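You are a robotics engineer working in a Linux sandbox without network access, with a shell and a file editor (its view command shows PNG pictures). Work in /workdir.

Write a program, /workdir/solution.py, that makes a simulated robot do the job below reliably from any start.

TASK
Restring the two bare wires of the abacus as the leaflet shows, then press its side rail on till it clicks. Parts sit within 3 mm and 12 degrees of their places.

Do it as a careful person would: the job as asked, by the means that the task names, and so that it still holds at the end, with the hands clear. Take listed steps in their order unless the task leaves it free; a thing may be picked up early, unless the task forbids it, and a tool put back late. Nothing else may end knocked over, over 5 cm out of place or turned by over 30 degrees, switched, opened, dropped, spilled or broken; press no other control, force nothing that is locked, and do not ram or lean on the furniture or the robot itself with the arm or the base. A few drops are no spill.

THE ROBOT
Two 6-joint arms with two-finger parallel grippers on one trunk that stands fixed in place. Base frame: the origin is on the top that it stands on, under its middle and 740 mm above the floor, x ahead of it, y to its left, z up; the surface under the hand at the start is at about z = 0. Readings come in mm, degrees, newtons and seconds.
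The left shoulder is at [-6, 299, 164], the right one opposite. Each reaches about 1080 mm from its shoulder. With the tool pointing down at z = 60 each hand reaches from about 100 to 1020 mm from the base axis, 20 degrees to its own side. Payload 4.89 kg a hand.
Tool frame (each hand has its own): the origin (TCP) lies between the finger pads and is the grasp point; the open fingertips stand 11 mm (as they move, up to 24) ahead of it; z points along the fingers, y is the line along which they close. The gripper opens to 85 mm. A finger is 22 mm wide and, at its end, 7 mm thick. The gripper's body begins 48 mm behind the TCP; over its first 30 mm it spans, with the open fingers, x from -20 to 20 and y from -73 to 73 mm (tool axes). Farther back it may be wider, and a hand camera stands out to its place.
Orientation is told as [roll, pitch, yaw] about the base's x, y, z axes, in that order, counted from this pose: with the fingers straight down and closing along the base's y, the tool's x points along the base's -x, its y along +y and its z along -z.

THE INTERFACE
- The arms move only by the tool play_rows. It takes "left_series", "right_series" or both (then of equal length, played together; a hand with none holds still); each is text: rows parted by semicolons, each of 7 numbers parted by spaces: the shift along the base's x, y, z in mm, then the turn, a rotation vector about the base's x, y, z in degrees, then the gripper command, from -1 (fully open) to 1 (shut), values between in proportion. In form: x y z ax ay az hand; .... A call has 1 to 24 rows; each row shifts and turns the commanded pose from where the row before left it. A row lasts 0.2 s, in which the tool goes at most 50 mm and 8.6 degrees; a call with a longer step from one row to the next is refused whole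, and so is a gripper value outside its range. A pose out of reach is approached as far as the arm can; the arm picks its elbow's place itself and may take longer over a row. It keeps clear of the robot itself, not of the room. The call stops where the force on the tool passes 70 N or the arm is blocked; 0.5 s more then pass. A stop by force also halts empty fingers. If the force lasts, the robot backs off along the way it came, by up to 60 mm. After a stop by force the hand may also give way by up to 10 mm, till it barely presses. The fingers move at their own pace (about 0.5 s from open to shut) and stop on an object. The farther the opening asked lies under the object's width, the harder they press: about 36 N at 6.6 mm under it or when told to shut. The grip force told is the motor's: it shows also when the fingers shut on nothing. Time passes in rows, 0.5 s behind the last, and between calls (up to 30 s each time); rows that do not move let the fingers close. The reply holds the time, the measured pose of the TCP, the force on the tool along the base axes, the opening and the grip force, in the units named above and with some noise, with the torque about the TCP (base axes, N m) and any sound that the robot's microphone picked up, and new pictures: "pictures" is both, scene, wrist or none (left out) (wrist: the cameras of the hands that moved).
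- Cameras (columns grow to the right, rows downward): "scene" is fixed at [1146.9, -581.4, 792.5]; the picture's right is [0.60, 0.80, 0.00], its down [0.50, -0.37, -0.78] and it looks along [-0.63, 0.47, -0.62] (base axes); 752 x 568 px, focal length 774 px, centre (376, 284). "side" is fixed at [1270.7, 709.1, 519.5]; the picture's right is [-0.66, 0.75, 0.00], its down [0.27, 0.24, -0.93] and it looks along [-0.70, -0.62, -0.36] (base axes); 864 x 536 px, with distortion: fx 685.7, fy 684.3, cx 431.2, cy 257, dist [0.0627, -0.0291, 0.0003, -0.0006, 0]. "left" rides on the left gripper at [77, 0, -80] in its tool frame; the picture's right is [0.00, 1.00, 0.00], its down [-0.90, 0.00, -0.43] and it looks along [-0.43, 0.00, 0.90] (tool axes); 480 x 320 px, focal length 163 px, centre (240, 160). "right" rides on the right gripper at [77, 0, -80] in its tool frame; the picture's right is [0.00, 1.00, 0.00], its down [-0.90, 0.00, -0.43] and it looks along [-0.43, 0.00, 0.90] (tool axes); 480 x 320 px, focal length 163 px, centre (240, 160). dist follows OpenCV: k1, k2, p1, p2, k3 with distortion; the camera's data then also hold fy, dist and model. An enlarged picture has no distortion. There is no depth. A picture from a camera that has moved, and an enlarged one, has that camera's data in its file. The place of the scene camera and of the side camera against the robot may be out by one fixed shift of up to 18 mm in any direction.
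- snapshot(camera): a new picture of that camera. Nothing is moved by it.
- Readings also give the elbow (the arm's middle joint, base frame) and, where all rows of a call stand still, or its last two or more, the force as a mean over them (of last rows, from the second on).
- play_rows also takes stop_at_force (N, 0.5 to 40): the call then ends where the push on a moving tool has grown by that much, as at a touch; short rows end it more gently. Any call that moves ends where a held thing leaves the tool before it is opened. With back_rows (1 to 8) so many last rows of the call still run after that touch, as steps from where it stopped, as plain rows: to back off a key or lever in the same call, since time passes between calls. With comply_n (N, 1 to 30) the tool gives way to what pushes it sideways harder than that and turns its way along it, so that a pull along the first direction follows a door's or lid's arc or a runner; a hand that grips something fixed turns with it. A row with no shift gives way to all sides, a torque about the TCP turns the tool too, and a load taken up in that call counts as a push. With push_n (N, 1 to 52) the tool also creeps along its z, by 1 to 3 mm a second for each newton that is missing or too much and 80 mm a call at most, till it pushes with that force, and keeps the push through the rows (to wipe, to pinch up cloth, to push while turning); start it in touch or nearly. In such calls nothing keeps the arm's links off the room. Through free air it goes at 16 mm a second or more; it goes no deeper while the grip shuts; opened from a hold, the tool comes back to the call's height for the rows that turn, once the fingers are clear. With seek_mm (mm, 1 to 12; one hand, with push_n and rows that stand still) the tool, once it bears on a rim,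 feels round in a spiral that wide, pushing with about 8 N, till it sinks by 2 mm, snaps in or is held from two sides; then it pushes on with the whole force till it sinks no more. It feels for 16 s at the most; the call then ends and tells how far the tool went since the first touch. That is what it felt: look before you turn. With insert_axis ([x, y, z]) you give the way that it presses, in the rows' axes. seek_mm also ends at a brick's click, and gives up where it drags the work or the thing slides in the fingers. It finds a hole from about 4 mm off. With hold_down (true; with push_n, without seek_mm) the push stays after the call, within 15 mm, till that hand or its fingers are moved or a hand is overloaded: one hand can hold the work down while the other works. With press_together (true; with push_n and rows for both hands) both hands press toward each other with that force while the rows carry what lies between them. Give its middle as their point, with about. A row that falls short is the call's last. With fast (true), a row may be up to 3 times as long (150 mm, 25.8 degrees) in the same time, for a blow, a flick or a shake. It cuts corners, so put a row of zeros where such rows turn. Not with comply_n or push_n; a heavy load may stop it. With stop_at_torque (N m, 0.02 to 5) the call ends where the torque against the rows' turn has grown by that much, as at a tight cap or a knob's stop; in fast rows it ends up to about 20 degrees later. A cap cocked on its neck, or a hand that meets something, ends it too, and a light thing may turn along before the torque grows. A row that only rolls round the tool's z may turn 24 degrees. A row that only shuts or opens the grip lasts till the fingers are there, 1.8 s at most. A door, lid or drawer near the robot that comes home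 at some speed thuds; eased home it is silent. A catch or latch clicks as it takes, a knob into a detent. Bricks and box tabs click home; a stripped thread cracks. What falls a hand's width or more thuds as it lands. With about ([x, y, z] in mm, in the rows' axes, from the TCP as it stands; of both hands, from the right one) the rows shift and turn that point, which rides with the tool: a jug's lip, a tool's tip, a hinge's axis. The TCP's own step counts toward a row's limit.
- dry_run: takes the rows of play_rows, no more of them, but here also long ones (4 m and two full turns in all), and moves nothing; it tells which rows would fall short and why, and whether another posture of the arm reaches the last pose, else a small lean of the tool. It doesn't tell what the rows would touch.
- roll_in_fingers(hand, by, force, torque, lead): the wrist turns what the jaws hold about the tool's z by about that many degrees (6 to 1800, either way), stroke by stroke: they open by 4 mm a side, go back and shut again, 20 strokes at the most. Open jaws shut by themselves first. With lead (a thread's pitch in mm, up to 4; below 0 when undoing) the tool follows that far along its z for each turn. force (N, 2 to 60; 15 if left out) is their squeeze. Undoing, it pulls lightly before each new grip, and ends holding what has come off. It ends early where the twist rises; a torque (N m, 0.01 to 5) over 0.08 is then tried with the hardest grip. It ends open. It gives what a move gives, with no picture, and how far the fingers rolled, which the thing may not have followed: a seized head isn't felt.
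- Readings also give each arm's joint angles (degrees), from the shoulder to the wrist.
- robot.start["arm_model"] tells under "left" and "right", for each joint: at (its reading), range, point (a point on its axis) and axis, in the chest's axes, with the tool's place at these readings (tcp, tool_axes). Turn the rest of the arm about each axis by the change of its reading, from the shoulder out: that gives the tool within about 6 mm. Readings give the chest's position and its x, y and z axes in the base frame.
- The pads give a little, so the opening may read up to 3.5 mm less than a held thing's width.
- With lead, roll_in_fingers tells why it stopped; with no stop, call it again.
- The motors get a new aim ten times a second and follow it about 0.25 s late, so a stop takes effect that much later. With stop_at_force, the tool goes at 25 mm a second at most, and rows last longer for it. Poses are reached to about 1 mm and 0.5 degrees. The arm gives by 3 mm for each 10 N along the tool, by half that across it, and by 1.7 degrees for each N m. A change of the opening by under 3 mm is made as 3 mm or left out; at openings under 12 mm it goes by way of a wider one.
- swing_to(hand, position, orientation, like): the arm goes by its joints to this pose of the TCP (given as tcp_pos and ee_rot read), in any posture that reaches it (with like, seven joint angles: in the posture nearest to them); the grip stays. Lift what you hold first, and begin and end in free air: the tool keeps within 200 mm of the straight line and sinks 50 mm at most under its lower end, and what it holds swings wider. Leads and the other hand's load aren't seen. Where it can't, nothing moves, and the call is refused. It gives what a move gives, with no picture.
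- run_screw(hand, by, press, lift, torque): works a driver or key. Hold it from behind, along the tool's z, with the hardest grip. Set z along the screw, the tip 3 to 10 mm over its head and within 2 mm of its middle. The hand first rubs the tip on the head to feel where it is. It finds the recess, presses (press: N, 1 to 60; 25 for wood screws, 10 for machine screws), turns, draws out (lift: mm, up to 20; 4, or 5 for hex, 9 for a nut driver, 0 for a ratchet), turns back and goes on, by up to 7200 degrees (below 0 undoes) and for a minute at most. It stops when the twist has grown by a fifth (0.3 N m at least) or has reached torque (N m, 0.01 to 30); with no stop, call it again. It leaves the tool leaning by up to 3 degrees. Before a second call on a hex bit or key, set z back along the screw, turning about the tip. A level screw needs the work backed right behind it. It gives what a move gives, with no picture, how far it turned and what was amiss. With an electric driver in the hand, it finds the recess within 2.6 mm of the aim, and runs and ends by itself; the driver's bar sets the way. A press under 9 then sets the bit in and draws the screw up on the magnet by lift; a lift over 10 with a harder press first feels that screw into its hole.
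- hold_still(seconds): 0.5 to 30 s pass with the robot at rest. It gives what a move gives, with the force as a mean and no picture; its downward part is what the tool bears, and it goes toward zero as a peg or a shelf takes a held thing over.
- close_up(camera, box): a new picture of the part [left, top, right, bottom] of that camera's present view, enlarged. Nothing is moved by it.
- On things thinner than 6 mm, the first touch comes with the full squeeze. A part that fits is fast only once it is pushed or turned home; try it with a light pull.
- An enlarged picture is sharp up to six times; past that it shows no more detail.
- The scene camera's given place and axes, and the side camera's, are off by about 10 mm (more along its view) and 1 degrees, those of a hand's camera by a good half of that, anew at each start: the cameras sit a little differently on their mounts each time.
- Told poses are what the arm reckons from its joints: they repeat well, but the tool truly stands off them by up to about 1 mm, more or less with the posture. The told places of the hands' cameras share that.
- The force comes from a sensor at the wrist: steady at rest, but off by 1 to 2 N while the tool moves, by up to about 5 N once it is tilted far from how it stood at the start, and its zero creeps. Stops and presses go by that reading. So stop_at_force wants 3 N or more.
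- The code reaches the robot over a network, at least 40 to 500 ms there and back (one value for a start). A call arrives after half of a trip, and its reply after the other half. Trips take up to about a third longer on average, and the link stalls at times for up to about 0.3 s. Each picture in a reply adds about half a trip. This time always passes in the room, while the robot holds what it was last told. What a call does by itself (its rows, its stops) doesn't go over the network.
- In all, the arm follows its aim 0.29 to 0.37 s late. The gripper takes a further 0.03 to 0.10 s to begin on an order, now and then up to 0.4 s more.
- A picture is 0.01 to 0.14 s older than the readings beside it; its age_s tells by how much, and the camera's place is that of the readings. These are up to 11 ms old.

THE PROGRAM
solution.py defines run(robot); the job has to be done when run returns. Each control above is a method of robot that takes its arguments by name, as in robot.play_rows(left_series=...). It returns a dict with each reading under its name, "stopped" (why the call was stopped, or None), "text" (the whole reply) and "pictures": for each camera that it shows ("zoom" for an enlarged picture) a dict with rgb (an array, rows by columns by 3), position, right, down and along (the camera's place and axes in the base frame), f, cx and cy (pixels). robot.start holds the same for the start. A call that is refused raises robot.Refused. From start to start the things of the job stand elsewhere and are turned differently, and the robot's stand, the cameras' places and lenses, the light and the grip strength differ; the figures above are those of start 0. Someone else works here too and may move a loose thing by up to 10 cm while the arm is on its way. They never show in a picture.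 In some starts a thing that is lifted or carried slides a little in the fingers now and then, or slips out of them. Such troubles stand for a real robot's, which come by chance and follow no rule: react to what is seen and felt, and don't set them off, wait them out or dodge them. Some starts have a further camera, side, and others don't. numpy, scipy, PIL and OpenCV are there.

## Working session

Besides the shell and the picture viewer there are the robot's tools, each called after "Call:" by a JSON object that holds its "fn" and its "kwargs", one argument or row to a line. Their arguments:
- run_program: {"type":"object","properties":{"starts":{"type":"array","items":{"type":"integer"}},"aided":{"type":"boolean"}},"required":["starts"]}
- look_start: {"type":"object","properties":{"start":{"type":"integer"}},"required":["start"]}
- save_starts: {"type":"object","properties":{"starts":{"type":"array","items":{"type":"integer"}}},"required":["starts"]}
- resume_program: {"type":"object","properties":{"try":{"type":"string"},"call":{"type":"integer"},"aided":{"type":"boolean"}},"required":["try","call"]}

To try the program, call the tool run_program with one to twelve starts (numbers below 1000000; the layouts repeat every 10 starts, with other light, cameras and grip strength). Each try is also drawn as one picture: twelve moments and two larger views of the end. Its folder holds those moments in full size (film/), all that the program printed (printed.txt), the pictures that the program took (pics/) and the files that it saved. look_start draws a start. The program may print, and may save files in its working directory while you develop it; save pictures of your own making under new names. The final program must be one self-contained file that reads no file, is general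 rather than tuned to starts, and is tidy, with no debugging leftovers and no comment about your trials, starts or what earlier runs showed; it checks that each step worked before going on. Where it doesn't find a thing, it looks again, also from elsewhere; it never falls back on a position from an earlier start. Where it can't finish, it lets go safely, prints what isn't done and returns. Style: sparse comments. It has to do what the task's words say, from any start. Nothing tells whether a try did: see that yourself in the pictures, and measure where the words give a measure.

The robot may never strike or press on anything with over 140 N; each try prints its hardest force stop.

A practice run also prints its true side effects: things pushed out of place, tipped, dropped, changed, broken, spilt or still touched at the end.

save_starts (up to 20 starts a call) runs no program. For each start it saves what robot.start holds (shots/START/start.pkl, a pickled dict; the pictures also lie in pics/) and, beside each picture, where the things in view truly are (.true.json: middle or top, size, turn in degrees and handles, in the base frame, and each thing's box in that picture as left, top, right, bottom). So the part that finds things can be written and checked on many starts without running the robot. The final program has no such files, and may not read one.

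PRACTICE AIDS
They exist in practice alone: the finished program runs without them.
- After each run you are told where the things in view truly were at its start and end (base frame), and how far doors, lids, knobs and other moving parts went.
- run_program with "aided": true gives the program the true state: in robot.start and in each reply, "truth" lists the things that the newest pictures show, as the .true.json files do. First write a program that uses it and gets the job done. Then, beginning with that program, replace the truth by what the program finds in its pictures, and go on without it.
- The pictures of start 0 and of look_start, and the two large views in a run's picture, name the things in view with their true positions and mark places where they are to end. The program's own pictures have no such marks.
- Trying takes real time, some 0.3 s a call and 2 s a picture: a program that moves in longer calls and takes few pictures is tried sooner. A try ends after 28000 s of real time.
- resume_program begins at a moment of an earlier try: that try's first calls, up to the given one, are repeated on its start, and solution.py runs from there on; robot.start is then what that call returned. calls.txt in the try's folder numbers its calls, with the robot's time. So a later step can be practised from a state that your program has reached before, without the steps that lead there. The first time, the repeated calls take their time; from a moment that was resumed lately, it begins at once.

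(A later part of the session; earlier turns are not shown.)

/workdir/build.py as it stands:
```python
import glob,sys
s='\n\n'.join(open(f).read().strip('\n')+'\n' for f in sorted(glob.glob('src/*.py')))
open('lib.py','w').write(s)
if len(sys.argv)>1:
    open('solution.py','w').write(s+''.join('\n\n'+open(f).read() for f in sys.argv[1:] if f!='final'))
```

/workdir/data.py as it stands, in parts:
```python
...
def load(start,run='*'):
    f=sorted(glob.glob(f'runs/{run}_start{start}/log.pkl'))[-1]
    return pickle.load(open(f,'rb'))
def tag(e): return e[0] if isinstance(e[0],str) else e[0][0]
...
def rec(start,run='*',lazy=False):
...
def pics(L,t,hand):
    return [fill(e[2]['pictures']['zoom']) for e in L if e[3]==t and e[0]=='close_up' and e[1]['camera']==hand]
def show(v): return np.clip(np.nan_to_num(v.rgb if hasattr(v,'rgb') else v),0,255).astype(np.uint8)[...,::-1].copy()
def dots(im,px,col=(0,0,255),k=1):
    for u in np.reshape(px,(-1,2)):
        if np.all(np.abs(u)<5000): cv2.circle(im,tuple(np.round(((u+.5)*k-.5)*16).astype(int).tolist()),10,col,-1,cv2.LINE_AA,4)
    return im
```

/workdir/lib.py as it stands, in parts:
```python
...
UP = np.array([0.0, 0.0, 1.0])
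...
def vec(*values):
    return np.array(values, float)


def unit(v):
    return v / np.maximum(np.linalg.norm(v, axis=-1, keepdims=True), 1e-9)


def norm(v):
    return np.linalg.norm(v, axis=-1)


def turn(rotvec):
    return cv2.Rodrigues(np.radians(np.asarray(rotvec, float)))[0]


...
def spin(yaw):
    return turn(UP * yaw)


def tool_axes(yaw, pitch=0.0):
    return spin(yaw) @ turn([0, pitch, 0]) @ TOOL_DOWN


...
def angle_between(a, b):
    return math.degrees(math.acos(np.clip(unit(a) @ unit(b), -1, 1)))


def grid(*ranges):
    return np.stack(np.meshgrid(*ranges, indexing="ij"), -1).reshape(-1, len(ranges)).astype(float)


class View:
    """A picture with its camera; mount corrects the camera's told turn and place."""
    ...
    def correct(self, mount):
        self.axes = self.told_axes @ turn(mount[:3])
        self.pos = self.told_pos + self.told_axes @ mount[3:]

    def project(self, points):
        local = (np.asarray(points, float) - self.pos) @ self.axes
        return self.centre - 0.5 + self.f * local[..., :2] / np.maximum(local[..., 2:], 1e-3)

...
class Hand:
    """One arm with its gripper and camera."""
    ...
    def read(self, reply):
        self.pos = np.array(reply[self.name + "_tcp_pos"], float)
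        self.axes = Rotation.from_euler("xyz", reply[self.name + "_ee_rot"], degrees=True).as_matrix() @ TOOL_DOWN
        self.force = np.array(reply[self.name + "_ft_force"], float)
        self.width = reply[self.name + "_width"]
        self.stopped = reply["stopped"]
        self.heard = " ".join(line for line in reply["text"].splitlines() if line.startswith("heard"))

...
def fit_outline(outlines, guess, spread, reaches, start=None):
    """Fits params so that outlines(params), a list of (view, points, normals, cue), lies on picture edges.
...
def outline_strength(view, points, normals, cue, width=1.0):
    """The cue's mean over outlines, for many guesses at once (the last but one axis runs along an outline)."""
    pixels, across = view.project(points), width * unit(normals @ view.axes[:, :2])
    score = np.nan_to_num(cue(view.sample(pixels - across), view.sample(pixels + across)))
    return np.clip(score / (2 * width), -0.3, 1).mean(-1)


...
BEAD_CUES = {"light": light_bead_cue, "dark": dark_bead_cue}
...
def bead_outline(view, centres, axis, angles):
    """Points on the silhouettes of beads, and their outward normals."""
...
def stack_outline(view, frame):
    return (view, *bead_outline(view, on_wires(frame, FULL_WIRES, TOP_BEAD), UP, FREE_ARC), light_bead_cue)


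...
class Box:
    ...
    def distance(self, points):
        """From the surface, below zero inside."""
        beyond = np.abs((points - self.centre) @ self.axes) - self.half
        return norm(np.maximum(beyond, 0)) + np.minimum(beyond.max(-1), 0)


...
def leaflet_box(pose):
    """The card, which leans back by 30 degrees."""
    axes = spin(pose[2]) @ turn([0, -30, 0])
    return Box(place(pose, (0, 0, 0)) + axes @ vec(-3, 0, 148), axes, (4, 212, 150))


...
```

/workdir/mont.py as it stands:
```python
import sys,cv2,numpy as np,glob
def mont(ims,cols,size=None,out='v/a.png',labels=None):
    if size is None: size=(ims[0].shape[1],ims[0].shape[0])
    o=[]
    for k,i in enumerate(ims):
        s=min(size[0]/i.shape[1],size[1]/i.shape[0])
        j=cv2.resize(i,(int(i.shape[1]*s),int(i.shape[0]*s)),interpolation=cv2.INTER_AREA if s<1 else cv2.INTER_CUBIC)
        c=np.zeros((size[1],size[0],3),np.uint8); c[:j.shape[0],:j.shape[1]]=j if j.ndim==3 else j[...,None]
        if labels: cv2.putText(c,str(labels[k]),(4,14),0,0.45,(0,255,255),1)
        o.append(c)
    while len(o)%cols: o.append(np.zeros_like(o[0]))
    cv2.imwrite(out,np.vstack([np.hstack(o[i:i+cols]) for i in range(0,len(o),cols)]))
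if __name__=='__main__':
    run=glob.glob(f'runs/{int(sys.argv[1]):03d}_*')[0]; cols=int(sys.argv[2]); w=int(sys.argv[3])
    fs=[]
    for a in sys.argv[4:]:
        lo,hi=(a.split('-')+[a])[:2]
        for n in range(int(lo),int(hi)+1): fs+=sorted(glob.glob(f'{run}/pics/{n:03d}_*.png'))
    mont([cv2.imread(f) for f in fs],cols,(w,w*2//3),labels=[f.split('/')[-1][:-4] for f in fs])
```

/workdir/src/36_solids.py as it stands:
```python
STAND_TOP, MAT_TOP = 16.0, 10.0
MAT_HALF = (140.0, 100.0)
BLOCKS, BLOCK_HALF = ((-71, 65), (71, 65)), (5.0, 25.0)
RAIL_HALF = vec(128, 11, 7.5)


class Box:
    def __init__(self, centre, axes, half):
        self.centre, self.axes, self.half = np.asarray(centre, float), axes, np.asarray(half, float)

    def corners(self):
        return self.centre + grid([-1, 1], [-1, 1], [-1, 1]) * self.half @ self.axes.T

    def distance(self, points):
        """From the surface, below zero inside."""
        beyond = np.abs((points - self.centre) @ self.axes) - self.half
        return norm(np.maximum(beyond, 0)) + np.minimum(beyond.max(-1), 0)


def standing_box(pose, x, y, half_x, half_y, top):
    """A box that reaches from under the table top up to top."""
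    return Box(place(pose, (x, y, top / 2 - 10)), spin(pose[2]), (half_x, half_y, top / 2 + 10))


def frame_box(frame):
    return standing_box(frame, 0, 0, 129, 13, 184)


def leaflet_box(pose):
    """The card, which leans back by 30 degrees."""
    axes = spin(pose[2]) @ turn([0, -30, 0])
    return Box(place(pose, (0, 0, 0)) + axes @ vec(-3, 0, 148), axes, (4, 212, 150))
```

View /workdir/v/a.png

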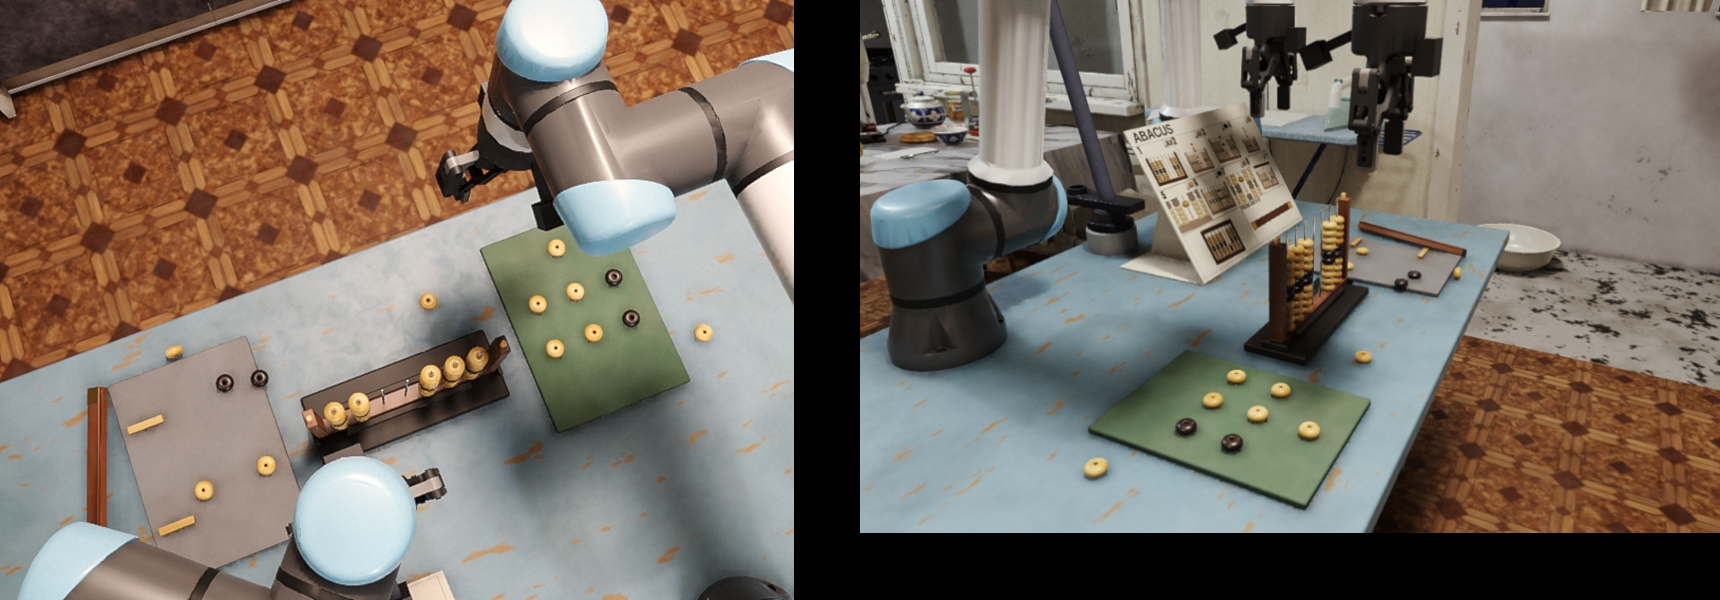

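```bash
cd /workdir
cat >> src/36_solids.py <<'EOF'


def arm_balls(hand, pos, axes):
    """Centres and radii of balls that cover the arm's links in this pose, or None where it is out of reach."""
    posture = hand.posture(pos, axes)
    if posture is None:
        return None
    (base, shoulder, _, elbow, wrist_a, wrist_b, _), joint_axes = posture
    aside = joint_axes[1] * ((shoulder - elbow) @ joint_axes[1])
    wrist_c = pos - 242 * axes[:, 2]
    links = [(base, shoulder + 0.15 * aside, 64), (shoulder, elbow + aside, 54), (elbow + aside, elbow, 62),
             (elbow, wrist_a, 45), (wrist_a, wrist_b, 48), (wrist_b, wrist_c, 48), (wrist_c, pos - 130 * axes[:, 2], 44)]
    return np.concatenate([np.linspace([*a, radius], [*b, radius], 2 + int(norm(b - a) / 25)) for a, b, radius in links])
EOF
python3 build.py; cat > t_v.py <<'EOF'
from data import *
from lib import *
class R: start=pickle.load(open('shots/0/start.pkl','rb'))
H={n:Hand(R,n) for n in ('left','right')}
def cl(n,p,a,lf):
    b=arm_balls(H[n],vec(*p),a)
    return np.nan if b is None else (leaflet_box(lf).distance(b[:,:3])-b[:,3]).min()
LF={0:(338,356,-3),1:(334,394,4),2:(302,118,-11),3:(278,124,-.6),4:(308,126,-4),5:(344,366,4),6:(320,140,9.6),7:(314,154,9.6),8:(336,486,0),9:(282,110,-7.2)}
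P={3:(304,122,-6.6),6:(334,142,6),7:(332,156,5.4),9:(296,108,-11.4)}
for k in range(10):
    print(k,'old poses',np.array([cl('left',(530,400,330),tool_axes(25,25),l) for l in (LF[k],P.get(k,LF[k]))]),np.array([cl('left',(530,130,330),tool_axes(-25,25),LF[k])]),
      'new',np.array([cl('left',p,tool_axes(*a),LF[k]) for p,a in (((530,290,330),(0,0)),((430,290,330),(25,25)),((530,60,330),(0,0)),((330,380,520),(0,0)),((505,-100,200),(0,0)),((505,150,200),(0,0)))]))
for k in range(10):
    T=rec(30+k,'009',lazy=True)[0][2]['truth']; out=[]
    for t in T:
        if 'bead' in t['name'] or 'rail' in t['name']:
            c=np.array(t['centre'])+[0,0,19]
            if c[1]>-50:
                r=[np.min([cl(n,c,tool_axes(0),LF[k]),cl(n,[*c[:2],230],tool_axes(0),LF[k])]) for n in H]
                if not r[0]>5: out.append('%s(%d,%d) %.0f/%.0f'%(t['name'][0],*c[:2],*r))
    print(k,*out,sep='  ')
EOF
python3 t_v.py
```

```text
0 old poses [13.03 13.03] [65.67] new [68.43 57.4  90.14 34.57 90.14 90.14]
1 old poses [19.36 19.36] [73.8] new [75.86 64.71 81.98 42.02 81.98 81.98]
2 old poses [10.29 10.29] [59.88] new [63.43 52.63 97.07 30.03 93.77 90.19]
3 old poses [-41.27   0.92] [15.77] new [ 14.39   3.39  49.09 -12.01  51.45  41.05]
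4 old poses [-2.2 -2.2] [51.11] new [52.96 41.98 86.93 21.08 86.33 79.76]
5 old poses [27.38 27.38] [81.43] new [83.88 72.62 88.93 48.97 88.93 88.93]
6 old poses [-29.28  -4.05] [29.57] new [27.41 16.55 60.89  1.41 65.08 53.14]
7 old poses [-32.84  -2.94] [26.09] new [23.83 12.97 57.39 -1.69 61.67 49.56]
8 old poses [14.73 14.73] [68.29] new [70.71 59.61 85.85 36.89 85.85 85.85]
9 old poses [-17.85   7.32] [35.7] new [36.47 25.55 70.7   6.63 70.48 63.29]
0
1  d(624,404) -1/nan  a(506,493) -8/nan
2
3  d(599,56) -0/107  d(610,102) -6/91  l(677,154) -28/59  a(544,303) -22/nan
4  l(680,-47) -3/124  a(630,291) -1/nan
5  l(648,529) -25/nan
6  a(576,319) -18/nan
7  d(610,151) 0/88
8  d(590,393) 3/nan  l(674,425) -19/nan  a(583,547) -29/nan
9  d(623,155) 3/77  l(702,29) -19/103  a(509,318) 3/nan
```

```bash
cd /workdir && cat >> src/30_beads.py <<'EOF'


def search_bead(views, colour, centres, axes, angles):
    """The centre and axis, out of those given, whose silhouette shows best in the views."""
    best = (-np.inf,)
    middle = centres.mean(0)
    for axis in axes:
        score = 0.05 * axis[2] ** 4
        for view in views:
            points, normals = bead_outline(view, middle, axis, angles)
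            score = score + outline_strength(view, points + (centres - middle)[:, None], normals,
                                             BEAD_CUES[colour], 2.5) / len(views)
        if score.max() > best[0]:
            best = score.max(), centres[score.argmax()], axis
    return best[1:]


def fit_bead(views, colour, centre, axis, spread, angles):
    """Refines a bead's centre and axis; also gives the least share of its outline that a view confirms."""
    hinges = np.linalg.svd(axis[None])[2][1:]

    def outlines(p):
        return [(view, *bead_outline(view, p[:3], turn(p[3:] @ hinges) @ axis, angles), BEAD_CUES[colour])
                for view in views]

    p, shares = fit_outline(outlines, [*centre, 0, 0], spread, (6, 4, 2, 2))
    return p[:3], turn(p[3:] @ hinges) @ axis, shares.min()


def locate_bead(views, colour, guess):
    """A loose bead's centre and axis, from a first view with the bead near guess and any further views."""
    axes = [UP] + [spin(yaw) @ turn([0, tilt, 0]) @ UP for tilt in (30, 50, 70, 90) for yaw in range(0, 360, 24)]
    angles, steps = np.arange(0, 360, 10), np.arange(-15, 16, 1.5)
    centre, axis = search_bead(views[:1], colour, guess + grid(steps, steps, [0]), axes, angles)
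    if len(views) > 1:
        sight = (views[0].pos - centre) / (views[0].pos - centre)[2]
        centres = grid([-1, 0, 1], [-1, 0, 1], np.arange(4, 40, 1.5) - centre[2]) @ np.array([(1, 0, 0), (0, 1, 0), sight])
        centre, axis = search_bead(views, colour, centre + centres, axes, angles)
    return fit_bead(views, colour, centre, axis, (3, 3, 3, 12, 12), np.arange(0, 360, 5))
EOF
python3 - <<'EOF'
s=open('src/20_edges.py').read()
s=s.replace("return np.clip(score / (2 * width), -0.3, 1).mean(-1)","return np.clip(score / 3, -0.3, 1).mean(-1)")
open('src/20_edges.py','w').write(s)
EOF
python3 build.py; cat > t_bead.py <<'EOF'
from data import *
from lib import *
import time
M=pickle.load(open('mounts.pkl','rb'))
ims=[]
rng=np.random.default_rng(0)
for s in range(20,30):
    L=[e for e in load(s) if tag(e)=='bead']
    for a,b in zip(L[::2],L[1::2]):
        t=a[0][1]; c=np.array(t['centre']); col=t['name'].split()[0]
        vs=[View(e[2],M[s,e[1]]) for e in (a,b)]
        t0=time.time(); c1,a1,s1=locate_bead(vs[:1],col,c+rng.normal(0,3,3)); p,ax,sh=locate_bead(vs,col,c+rng.normal(0,3,3))
        tilt=angle_between(ax,UP); tilt=min(tilt,180-tilt)
        if col=='dark' or t['tilt'] or sh<.85 or tilt>5:
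            print(s,col,c,t['tilt'],p-c,'tilt %.0f %.0f share %.2f %.2f'%(angle_between(a1,UP),tilt,s1,sh),'%.1fs'%(time.time()-t0))
            for v in vs:
                u=v.project(p).astype(int); im=dots(cv2.resize(show(v),None,fx=1.5,fy=1.5),v.project(bead_outline(v,p,ax,np.arange(0,360,15))[0]),k=1.5)
                u=(u*1.5).astype(int); ims.append(im[max(0,u[1]-80):u[1]+80,max(0,u[0]-80):u[0]+80])
mont(ims[:60],10,(160,160))
EOF
python3 t_bead.py
```

```text
20 dark [ 494. -252.   16.] 0 [-0.39 -0.86  1.35] tilt 5 4 share 1.00 0.82 0.3s
20 dark [ 556. -253.   16.] 0 [-0.19 -1.59  1.16] tilt 1 5 share 0.97 0.88 0.3s
20 light [466. 360.  16.] 0 [0.06 0.42 1.28] tilt 0 5 share 1.00 0.89 0.2s
20 dark [553. 284.  16.] 0 [ 0.97  0.05 -0.6 ] tilt 5 4 share 1.00 0.69 0.3s
20 light [532. 240.   6.] 0 [-0.03 -0.03  1.77] tilt 1 5 share 1.00 0.82 0.2s
20 dark [590. 343.  16.] 0 [ 0.   -0.01  0.33] tilt 9 4 share 0.79 0.78 0.3s
20 light [442. 312.  16.] 0 [0.07 0.54 1.49] tilt 1 5 share 1.00 0.99 0.2s
21 dark [ 494. -252.   16.] 0 [1.01 0.81 1.09] tilt 1 4 share 0.97 0.93 0.3s
21 dark [ 556. -253.   16.] 0 [ 1.28 -0.    1.71] tilt 9 5 share 0.94 0.94 0.3s
21 light [467. 336.  16.] 0 [-0.93 -0.44  1.17] tilt 1 3 share 1.00 0.85 0.2s
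21 dark [496. 242.   6.] 0 [-0.92 -0.65 -0.89] tilt 5 19 share 0.74 0.64 0.3s
21 dark [624. 404.  16.] 0 [-0.52 -0.71 -0.05] tilt 10 4 share 0.94 0.69 0.3s
22 dark [ 494. -451.   16.] 0 [1.6  0.88 1.38] tilt 12 7 share 0.97 0.67 0.3s
22 dark [ 536. -437.   16.] 0 [1.52 1.28 1.3 ] tilt 5 8 share 0.99 0.69 0.3s
22 dark [598.  41.   6.] 0 [ 0.61 -0.93 -1.49] tilt 21 6 share 1.00 0.79 0.3s
22 light [486.  85.  16.] 0 [ 0.33 -0.44  0.96] tilt 4 1 share 1.00 0.76 0.2s
22 dark [590. 143.  16.] 0 [-0.01 -0.93  0.77] tilt 4 6 share 0.96 0.96 0.3s
23 dark [ 494. -452.   16.] 0 [-0.04  0.56  0.75] tilt 1 7 share 1.00 0.86 0.3s
23 light [485. 172.  16.] 0 [ 0.42 -0.4   0.11] tilt 6 1 share 1.00 0.71 0.2s
23 dark [599.  56.  16.] 0 [ 0.42 -0.27 -1.82] tilt 21 17 share 0.82 0.61 0.3s
23 light [486.  85.  16.] 0 [ 0.33 -0.1   0.73] tilt 6 1 share 1.00 0.74 0.2s
23 dark [610. 102.  16.] 0 [ 0.76 -0.33 -0.98] tilt 8 5 share 0.99 0.92 0.3s
23 light [677. 154.  11.] 90 [-0.08  0.07  1.82] tilt 94 83 share 0.69 0.76 0.2s
24 dark [ 472. -452.   16.] 0 [ 0.58 -0.28  1.54] tilt 1 6 share 1.00 0.75 0.3s
24 light [504. 122.  16.] 0 [-0.31 -1.    1.16] tilt 3 2 share 1.00 0.81 0.2s
24 dark [592.  60.   6.] 0 [ 0.14 -1.55  2.11] tilt 4 7 share 0.93 0.67 0.3s
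24 light [547.  69.  11.] 57 [-0.25 -1.65  0.82] tilt 50 51 share 1.00 0.96 0.2s
24 dark [596. 159.  16.] 0 [ 0.24 -0.72  0.87] tilt 2 4 share 0.99 0.85 0.3s
25 dark [ 472. -236.   16.] 0 [-0.1  -0.68  1.66] tilt 14 6 share 0.90 0.75 0.3s
25 light [499. 352.  16.] 0 [-0.41 -1.02  1.1 ] tilt 1 5 share 1.00 1.00 0.2s
25 dark [535. 259.  16.] 0 [ 0.41 -1.2  -0.18] tilt 3 3 share 1.00 1.00 0.4s
25 light [495. 285.  16.] 0 [-0.66 -0.72  1.17] tilt 2 6 share 1.00 1.00 0.2s
25 dark [597. 345.  16.] 0 [-0.39 -0.84 -0.05] tilt 1 4 share 1.00 1.00 0.4s
26 light [ 703. -341.    6.] 0 [ 1.42  1.26 -0.13] tilt 5 1 share 0.99 0.81 0.2s
26 dark [ 494. -451.   16.] 0 [0.89 1.07 0.87] tilt 3 8 share 0.97 0.71 0.4s
26 dark [ 567. -438.   16.] 0 [1.22 1.45 0.67] tilt 9 8 share 0.99 0.83 0.3s
26 light [485. 123.  16.] 0 [1.25 0.85 0.98] tilt 2 2 share 1.00 0.74 0.3s
26 dark [581.  59.   6.] 0 [ 1.65  0.47 -0.99] tilt 4 19 share 0.67 0.67 0.4s
26 light [493.  77.  16.] 0 [1.48 0.92 0.93] tilt 0 1 share 1.00 0.76 0.3s
26 dark [592. 161.  16.] 0 [ 1.99  0.15 -0.77] tilt 18 20 share 0.93 0.61 0.4s
26 light [430. 226.  16.] 0 [1.58 0.39 2.11] tilt 1 1 share 1.00 0.75 0.3s
27 dark [ 494. -452.   16.] 0 [0.34 0.86 3.04] tilt 6 5 share 1.00 0.81 0.4s
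27 dark [ 556. -453.   16.] 0 [ 0.57 -0.04  2.56] tilt 0 5 share 1.00 0.82 0.4s
27 light [ 493. -336.   16.] 0 [-0.02  0.22  3.86] tilt 9 5 share 0.97 1.00 0.2s
27 light [510. 126.  16.] 0 [-1.27  0.8   1.5 ] tilt 3 1 share 1.00 0.78 0.3s
27 dark [530.  62.  16.] 0 [-1.08  0.45  0.54] tilt 19 5 share 1.00 0.64 0.4s
27 dark [610. 151.  16.] 0 [-1.14  0.62 -0.62] tilt 2 4 share 1.00 0.82 0.4s
28 dark [ 474. -187.   16.] 0 [0.62 0.66 1.86] tilt 0 5 share 0.97 0.83 0.4s
28 light [514. 411.  16.] 0 [0.83 0.37 1.29] tilt 1 2 share 1.00 0.76 0.3s
28 dark [590. 329.  16.] 0 [0.86 0.71 0.89] tilt 1 6 share 0.99 0.76 0.4s
28 dark [589. 393.  16.] 0 [ 1.7  -0.02 -0.26] tilt 4 4 share 0.78 1.00 0.4s
28 light [674. 425.  10.] 44 [ 0.99  0.31 -0.71] tilt 38 36 share 1.00 0.97 0.3s
29 dark [ 494. -451.   16.] 0 [-0.18  0.23  0.66] tilt 0 3 share 0.99 0.88 0.3s
29 dark [ 556. -453.   16.] 0 [0.03 0.54 1.49] tilt 0 4 share 0.97 0.94 0.4s
29 light [473. 149.  16.] 0 [-0.88  0.15  1.92] tilt 2 2 share 1.00 0.85 0.3s
29 dark [600.  29.   6.] 0 [-0.08  0.49 -0.52] tilt 20 8 share 1.00 0.62 0.4s
29 dark [623. 155.  16.] 0 [-0.67  0.56  0.39] tilt 4 5 share 0.97 0.88 0.3s
```

View /workdir/v/a.png

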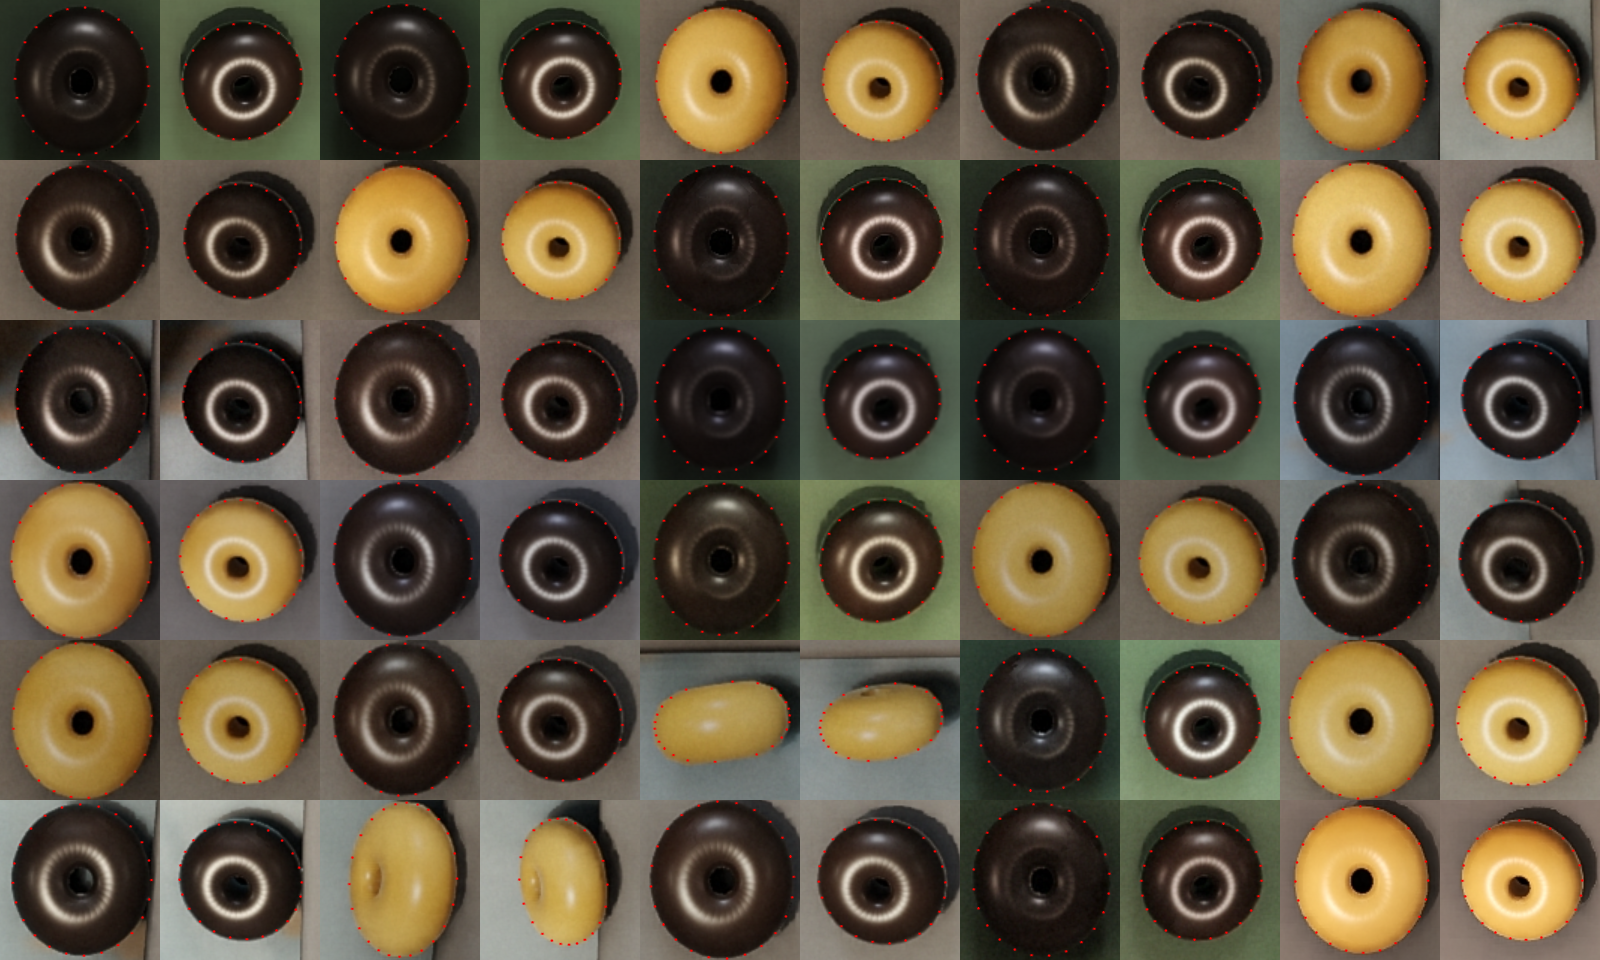

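```bash
cd /workdir && cat > t_v.py <<'EOF'
from data import *
from lib import *
import lib
M=pickle.load(open('mounts.pkl','rb'))
A=np.arange(0,360,5)
for s in (23,24,28):
    L=[e for e in load(s) if tag(e)=='bead']
    for a,b in zip(L[::2],L[1::2]):
        t=a[0][1]; c=np.array(t['centre'])
        if not t['tilt']: continue
        vs=[View(e[2],M[s,e[1]]) for e in (a,b)]
        lib.BEAD_CORE,lib.BEAD_RADIUS,lib.BEAD_HALF=3.2,12.2,6
        p,ax,sh=locate_bead(vs,'light',c); h=unit(np.cross(UP,ax))
        def out(q):
            lib.BEAD_CORE,lib.BEAD_RADIUS,lib.BEAD_HALF=q[6:9]
            return [(v,*bead_outline(v,p+[*q[2*i:2*i+2],0],turn(h*q[4]+UP*q[5])@ax,A),light_bead_cue) for i,v in enumerate(vs)]
        q,sh=fit_outline(out,[0]*6+[3.2,12.2,6],[3]*4+[20,20,3,1,1],(4,2,2,2))
        print(t['tilt'],angle_between(ax,UP)+q[4],q[6:],sh)
M=pickle.load(open('mounts2.pkl','rb'))
for core,rad,half in ((3.2,12.2,6),(4,12.2,6),(5,12.2,6),(4,12.1,6.2)):
    R=[]
    for s in range(30,35):
        L=rec(s,'009')
        for h in ('left','right'):
            m0,q0=M[s,h]; vs=[View(p) for p in pics(L,'wires',h)]
            lib.BEAD_CORE,lib.BEAD_RADIUS,lib.BEAD_HALF=core,rad,half
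            def out(p):
                lib.TOP_BEAD=p[9]
                for v in vs: v.correct(p[:6])
                return [stack_outline(v,p[6:9]) for v in vs]
            q,sh=fit_outline(out,np.r_[m0,q0[6:10]],np.r_[[.3]*3,[1.5]*3,5,5,3,2],(14,8,4,2,2))
            R.append([q[9],sh.mean(),*(q[:6]-m0)])
    print(core,rad,half,np.mean(R,0))
EOF
python3 t_v.py
```

```text
90 89.52316697061411 [ 5.09 12.24  6.05] [1. 1.]
57 56.30196419600931 [ 4.83 12.32  6.13] [1. 1.]
44 41.013850015966355 [ 4.32 12.42  6.3 ] [1. 1.]
3.2 12.2 6 [145.55   0.91   0.    -0.01   0.01   0.2    0.02   0.14]
4 12.2 6 [145.45   0.91   0.    -0.01   0.01   0.2    0.02   0.15]
5 12.2 6 [145.29   0.91   0.01  -0.01   0.02   0.19   0.02   0.17]
4 12.1 6.2 [145.43   0.89   0.01   0.     0.01   0.15  -0.02   0.21]
```

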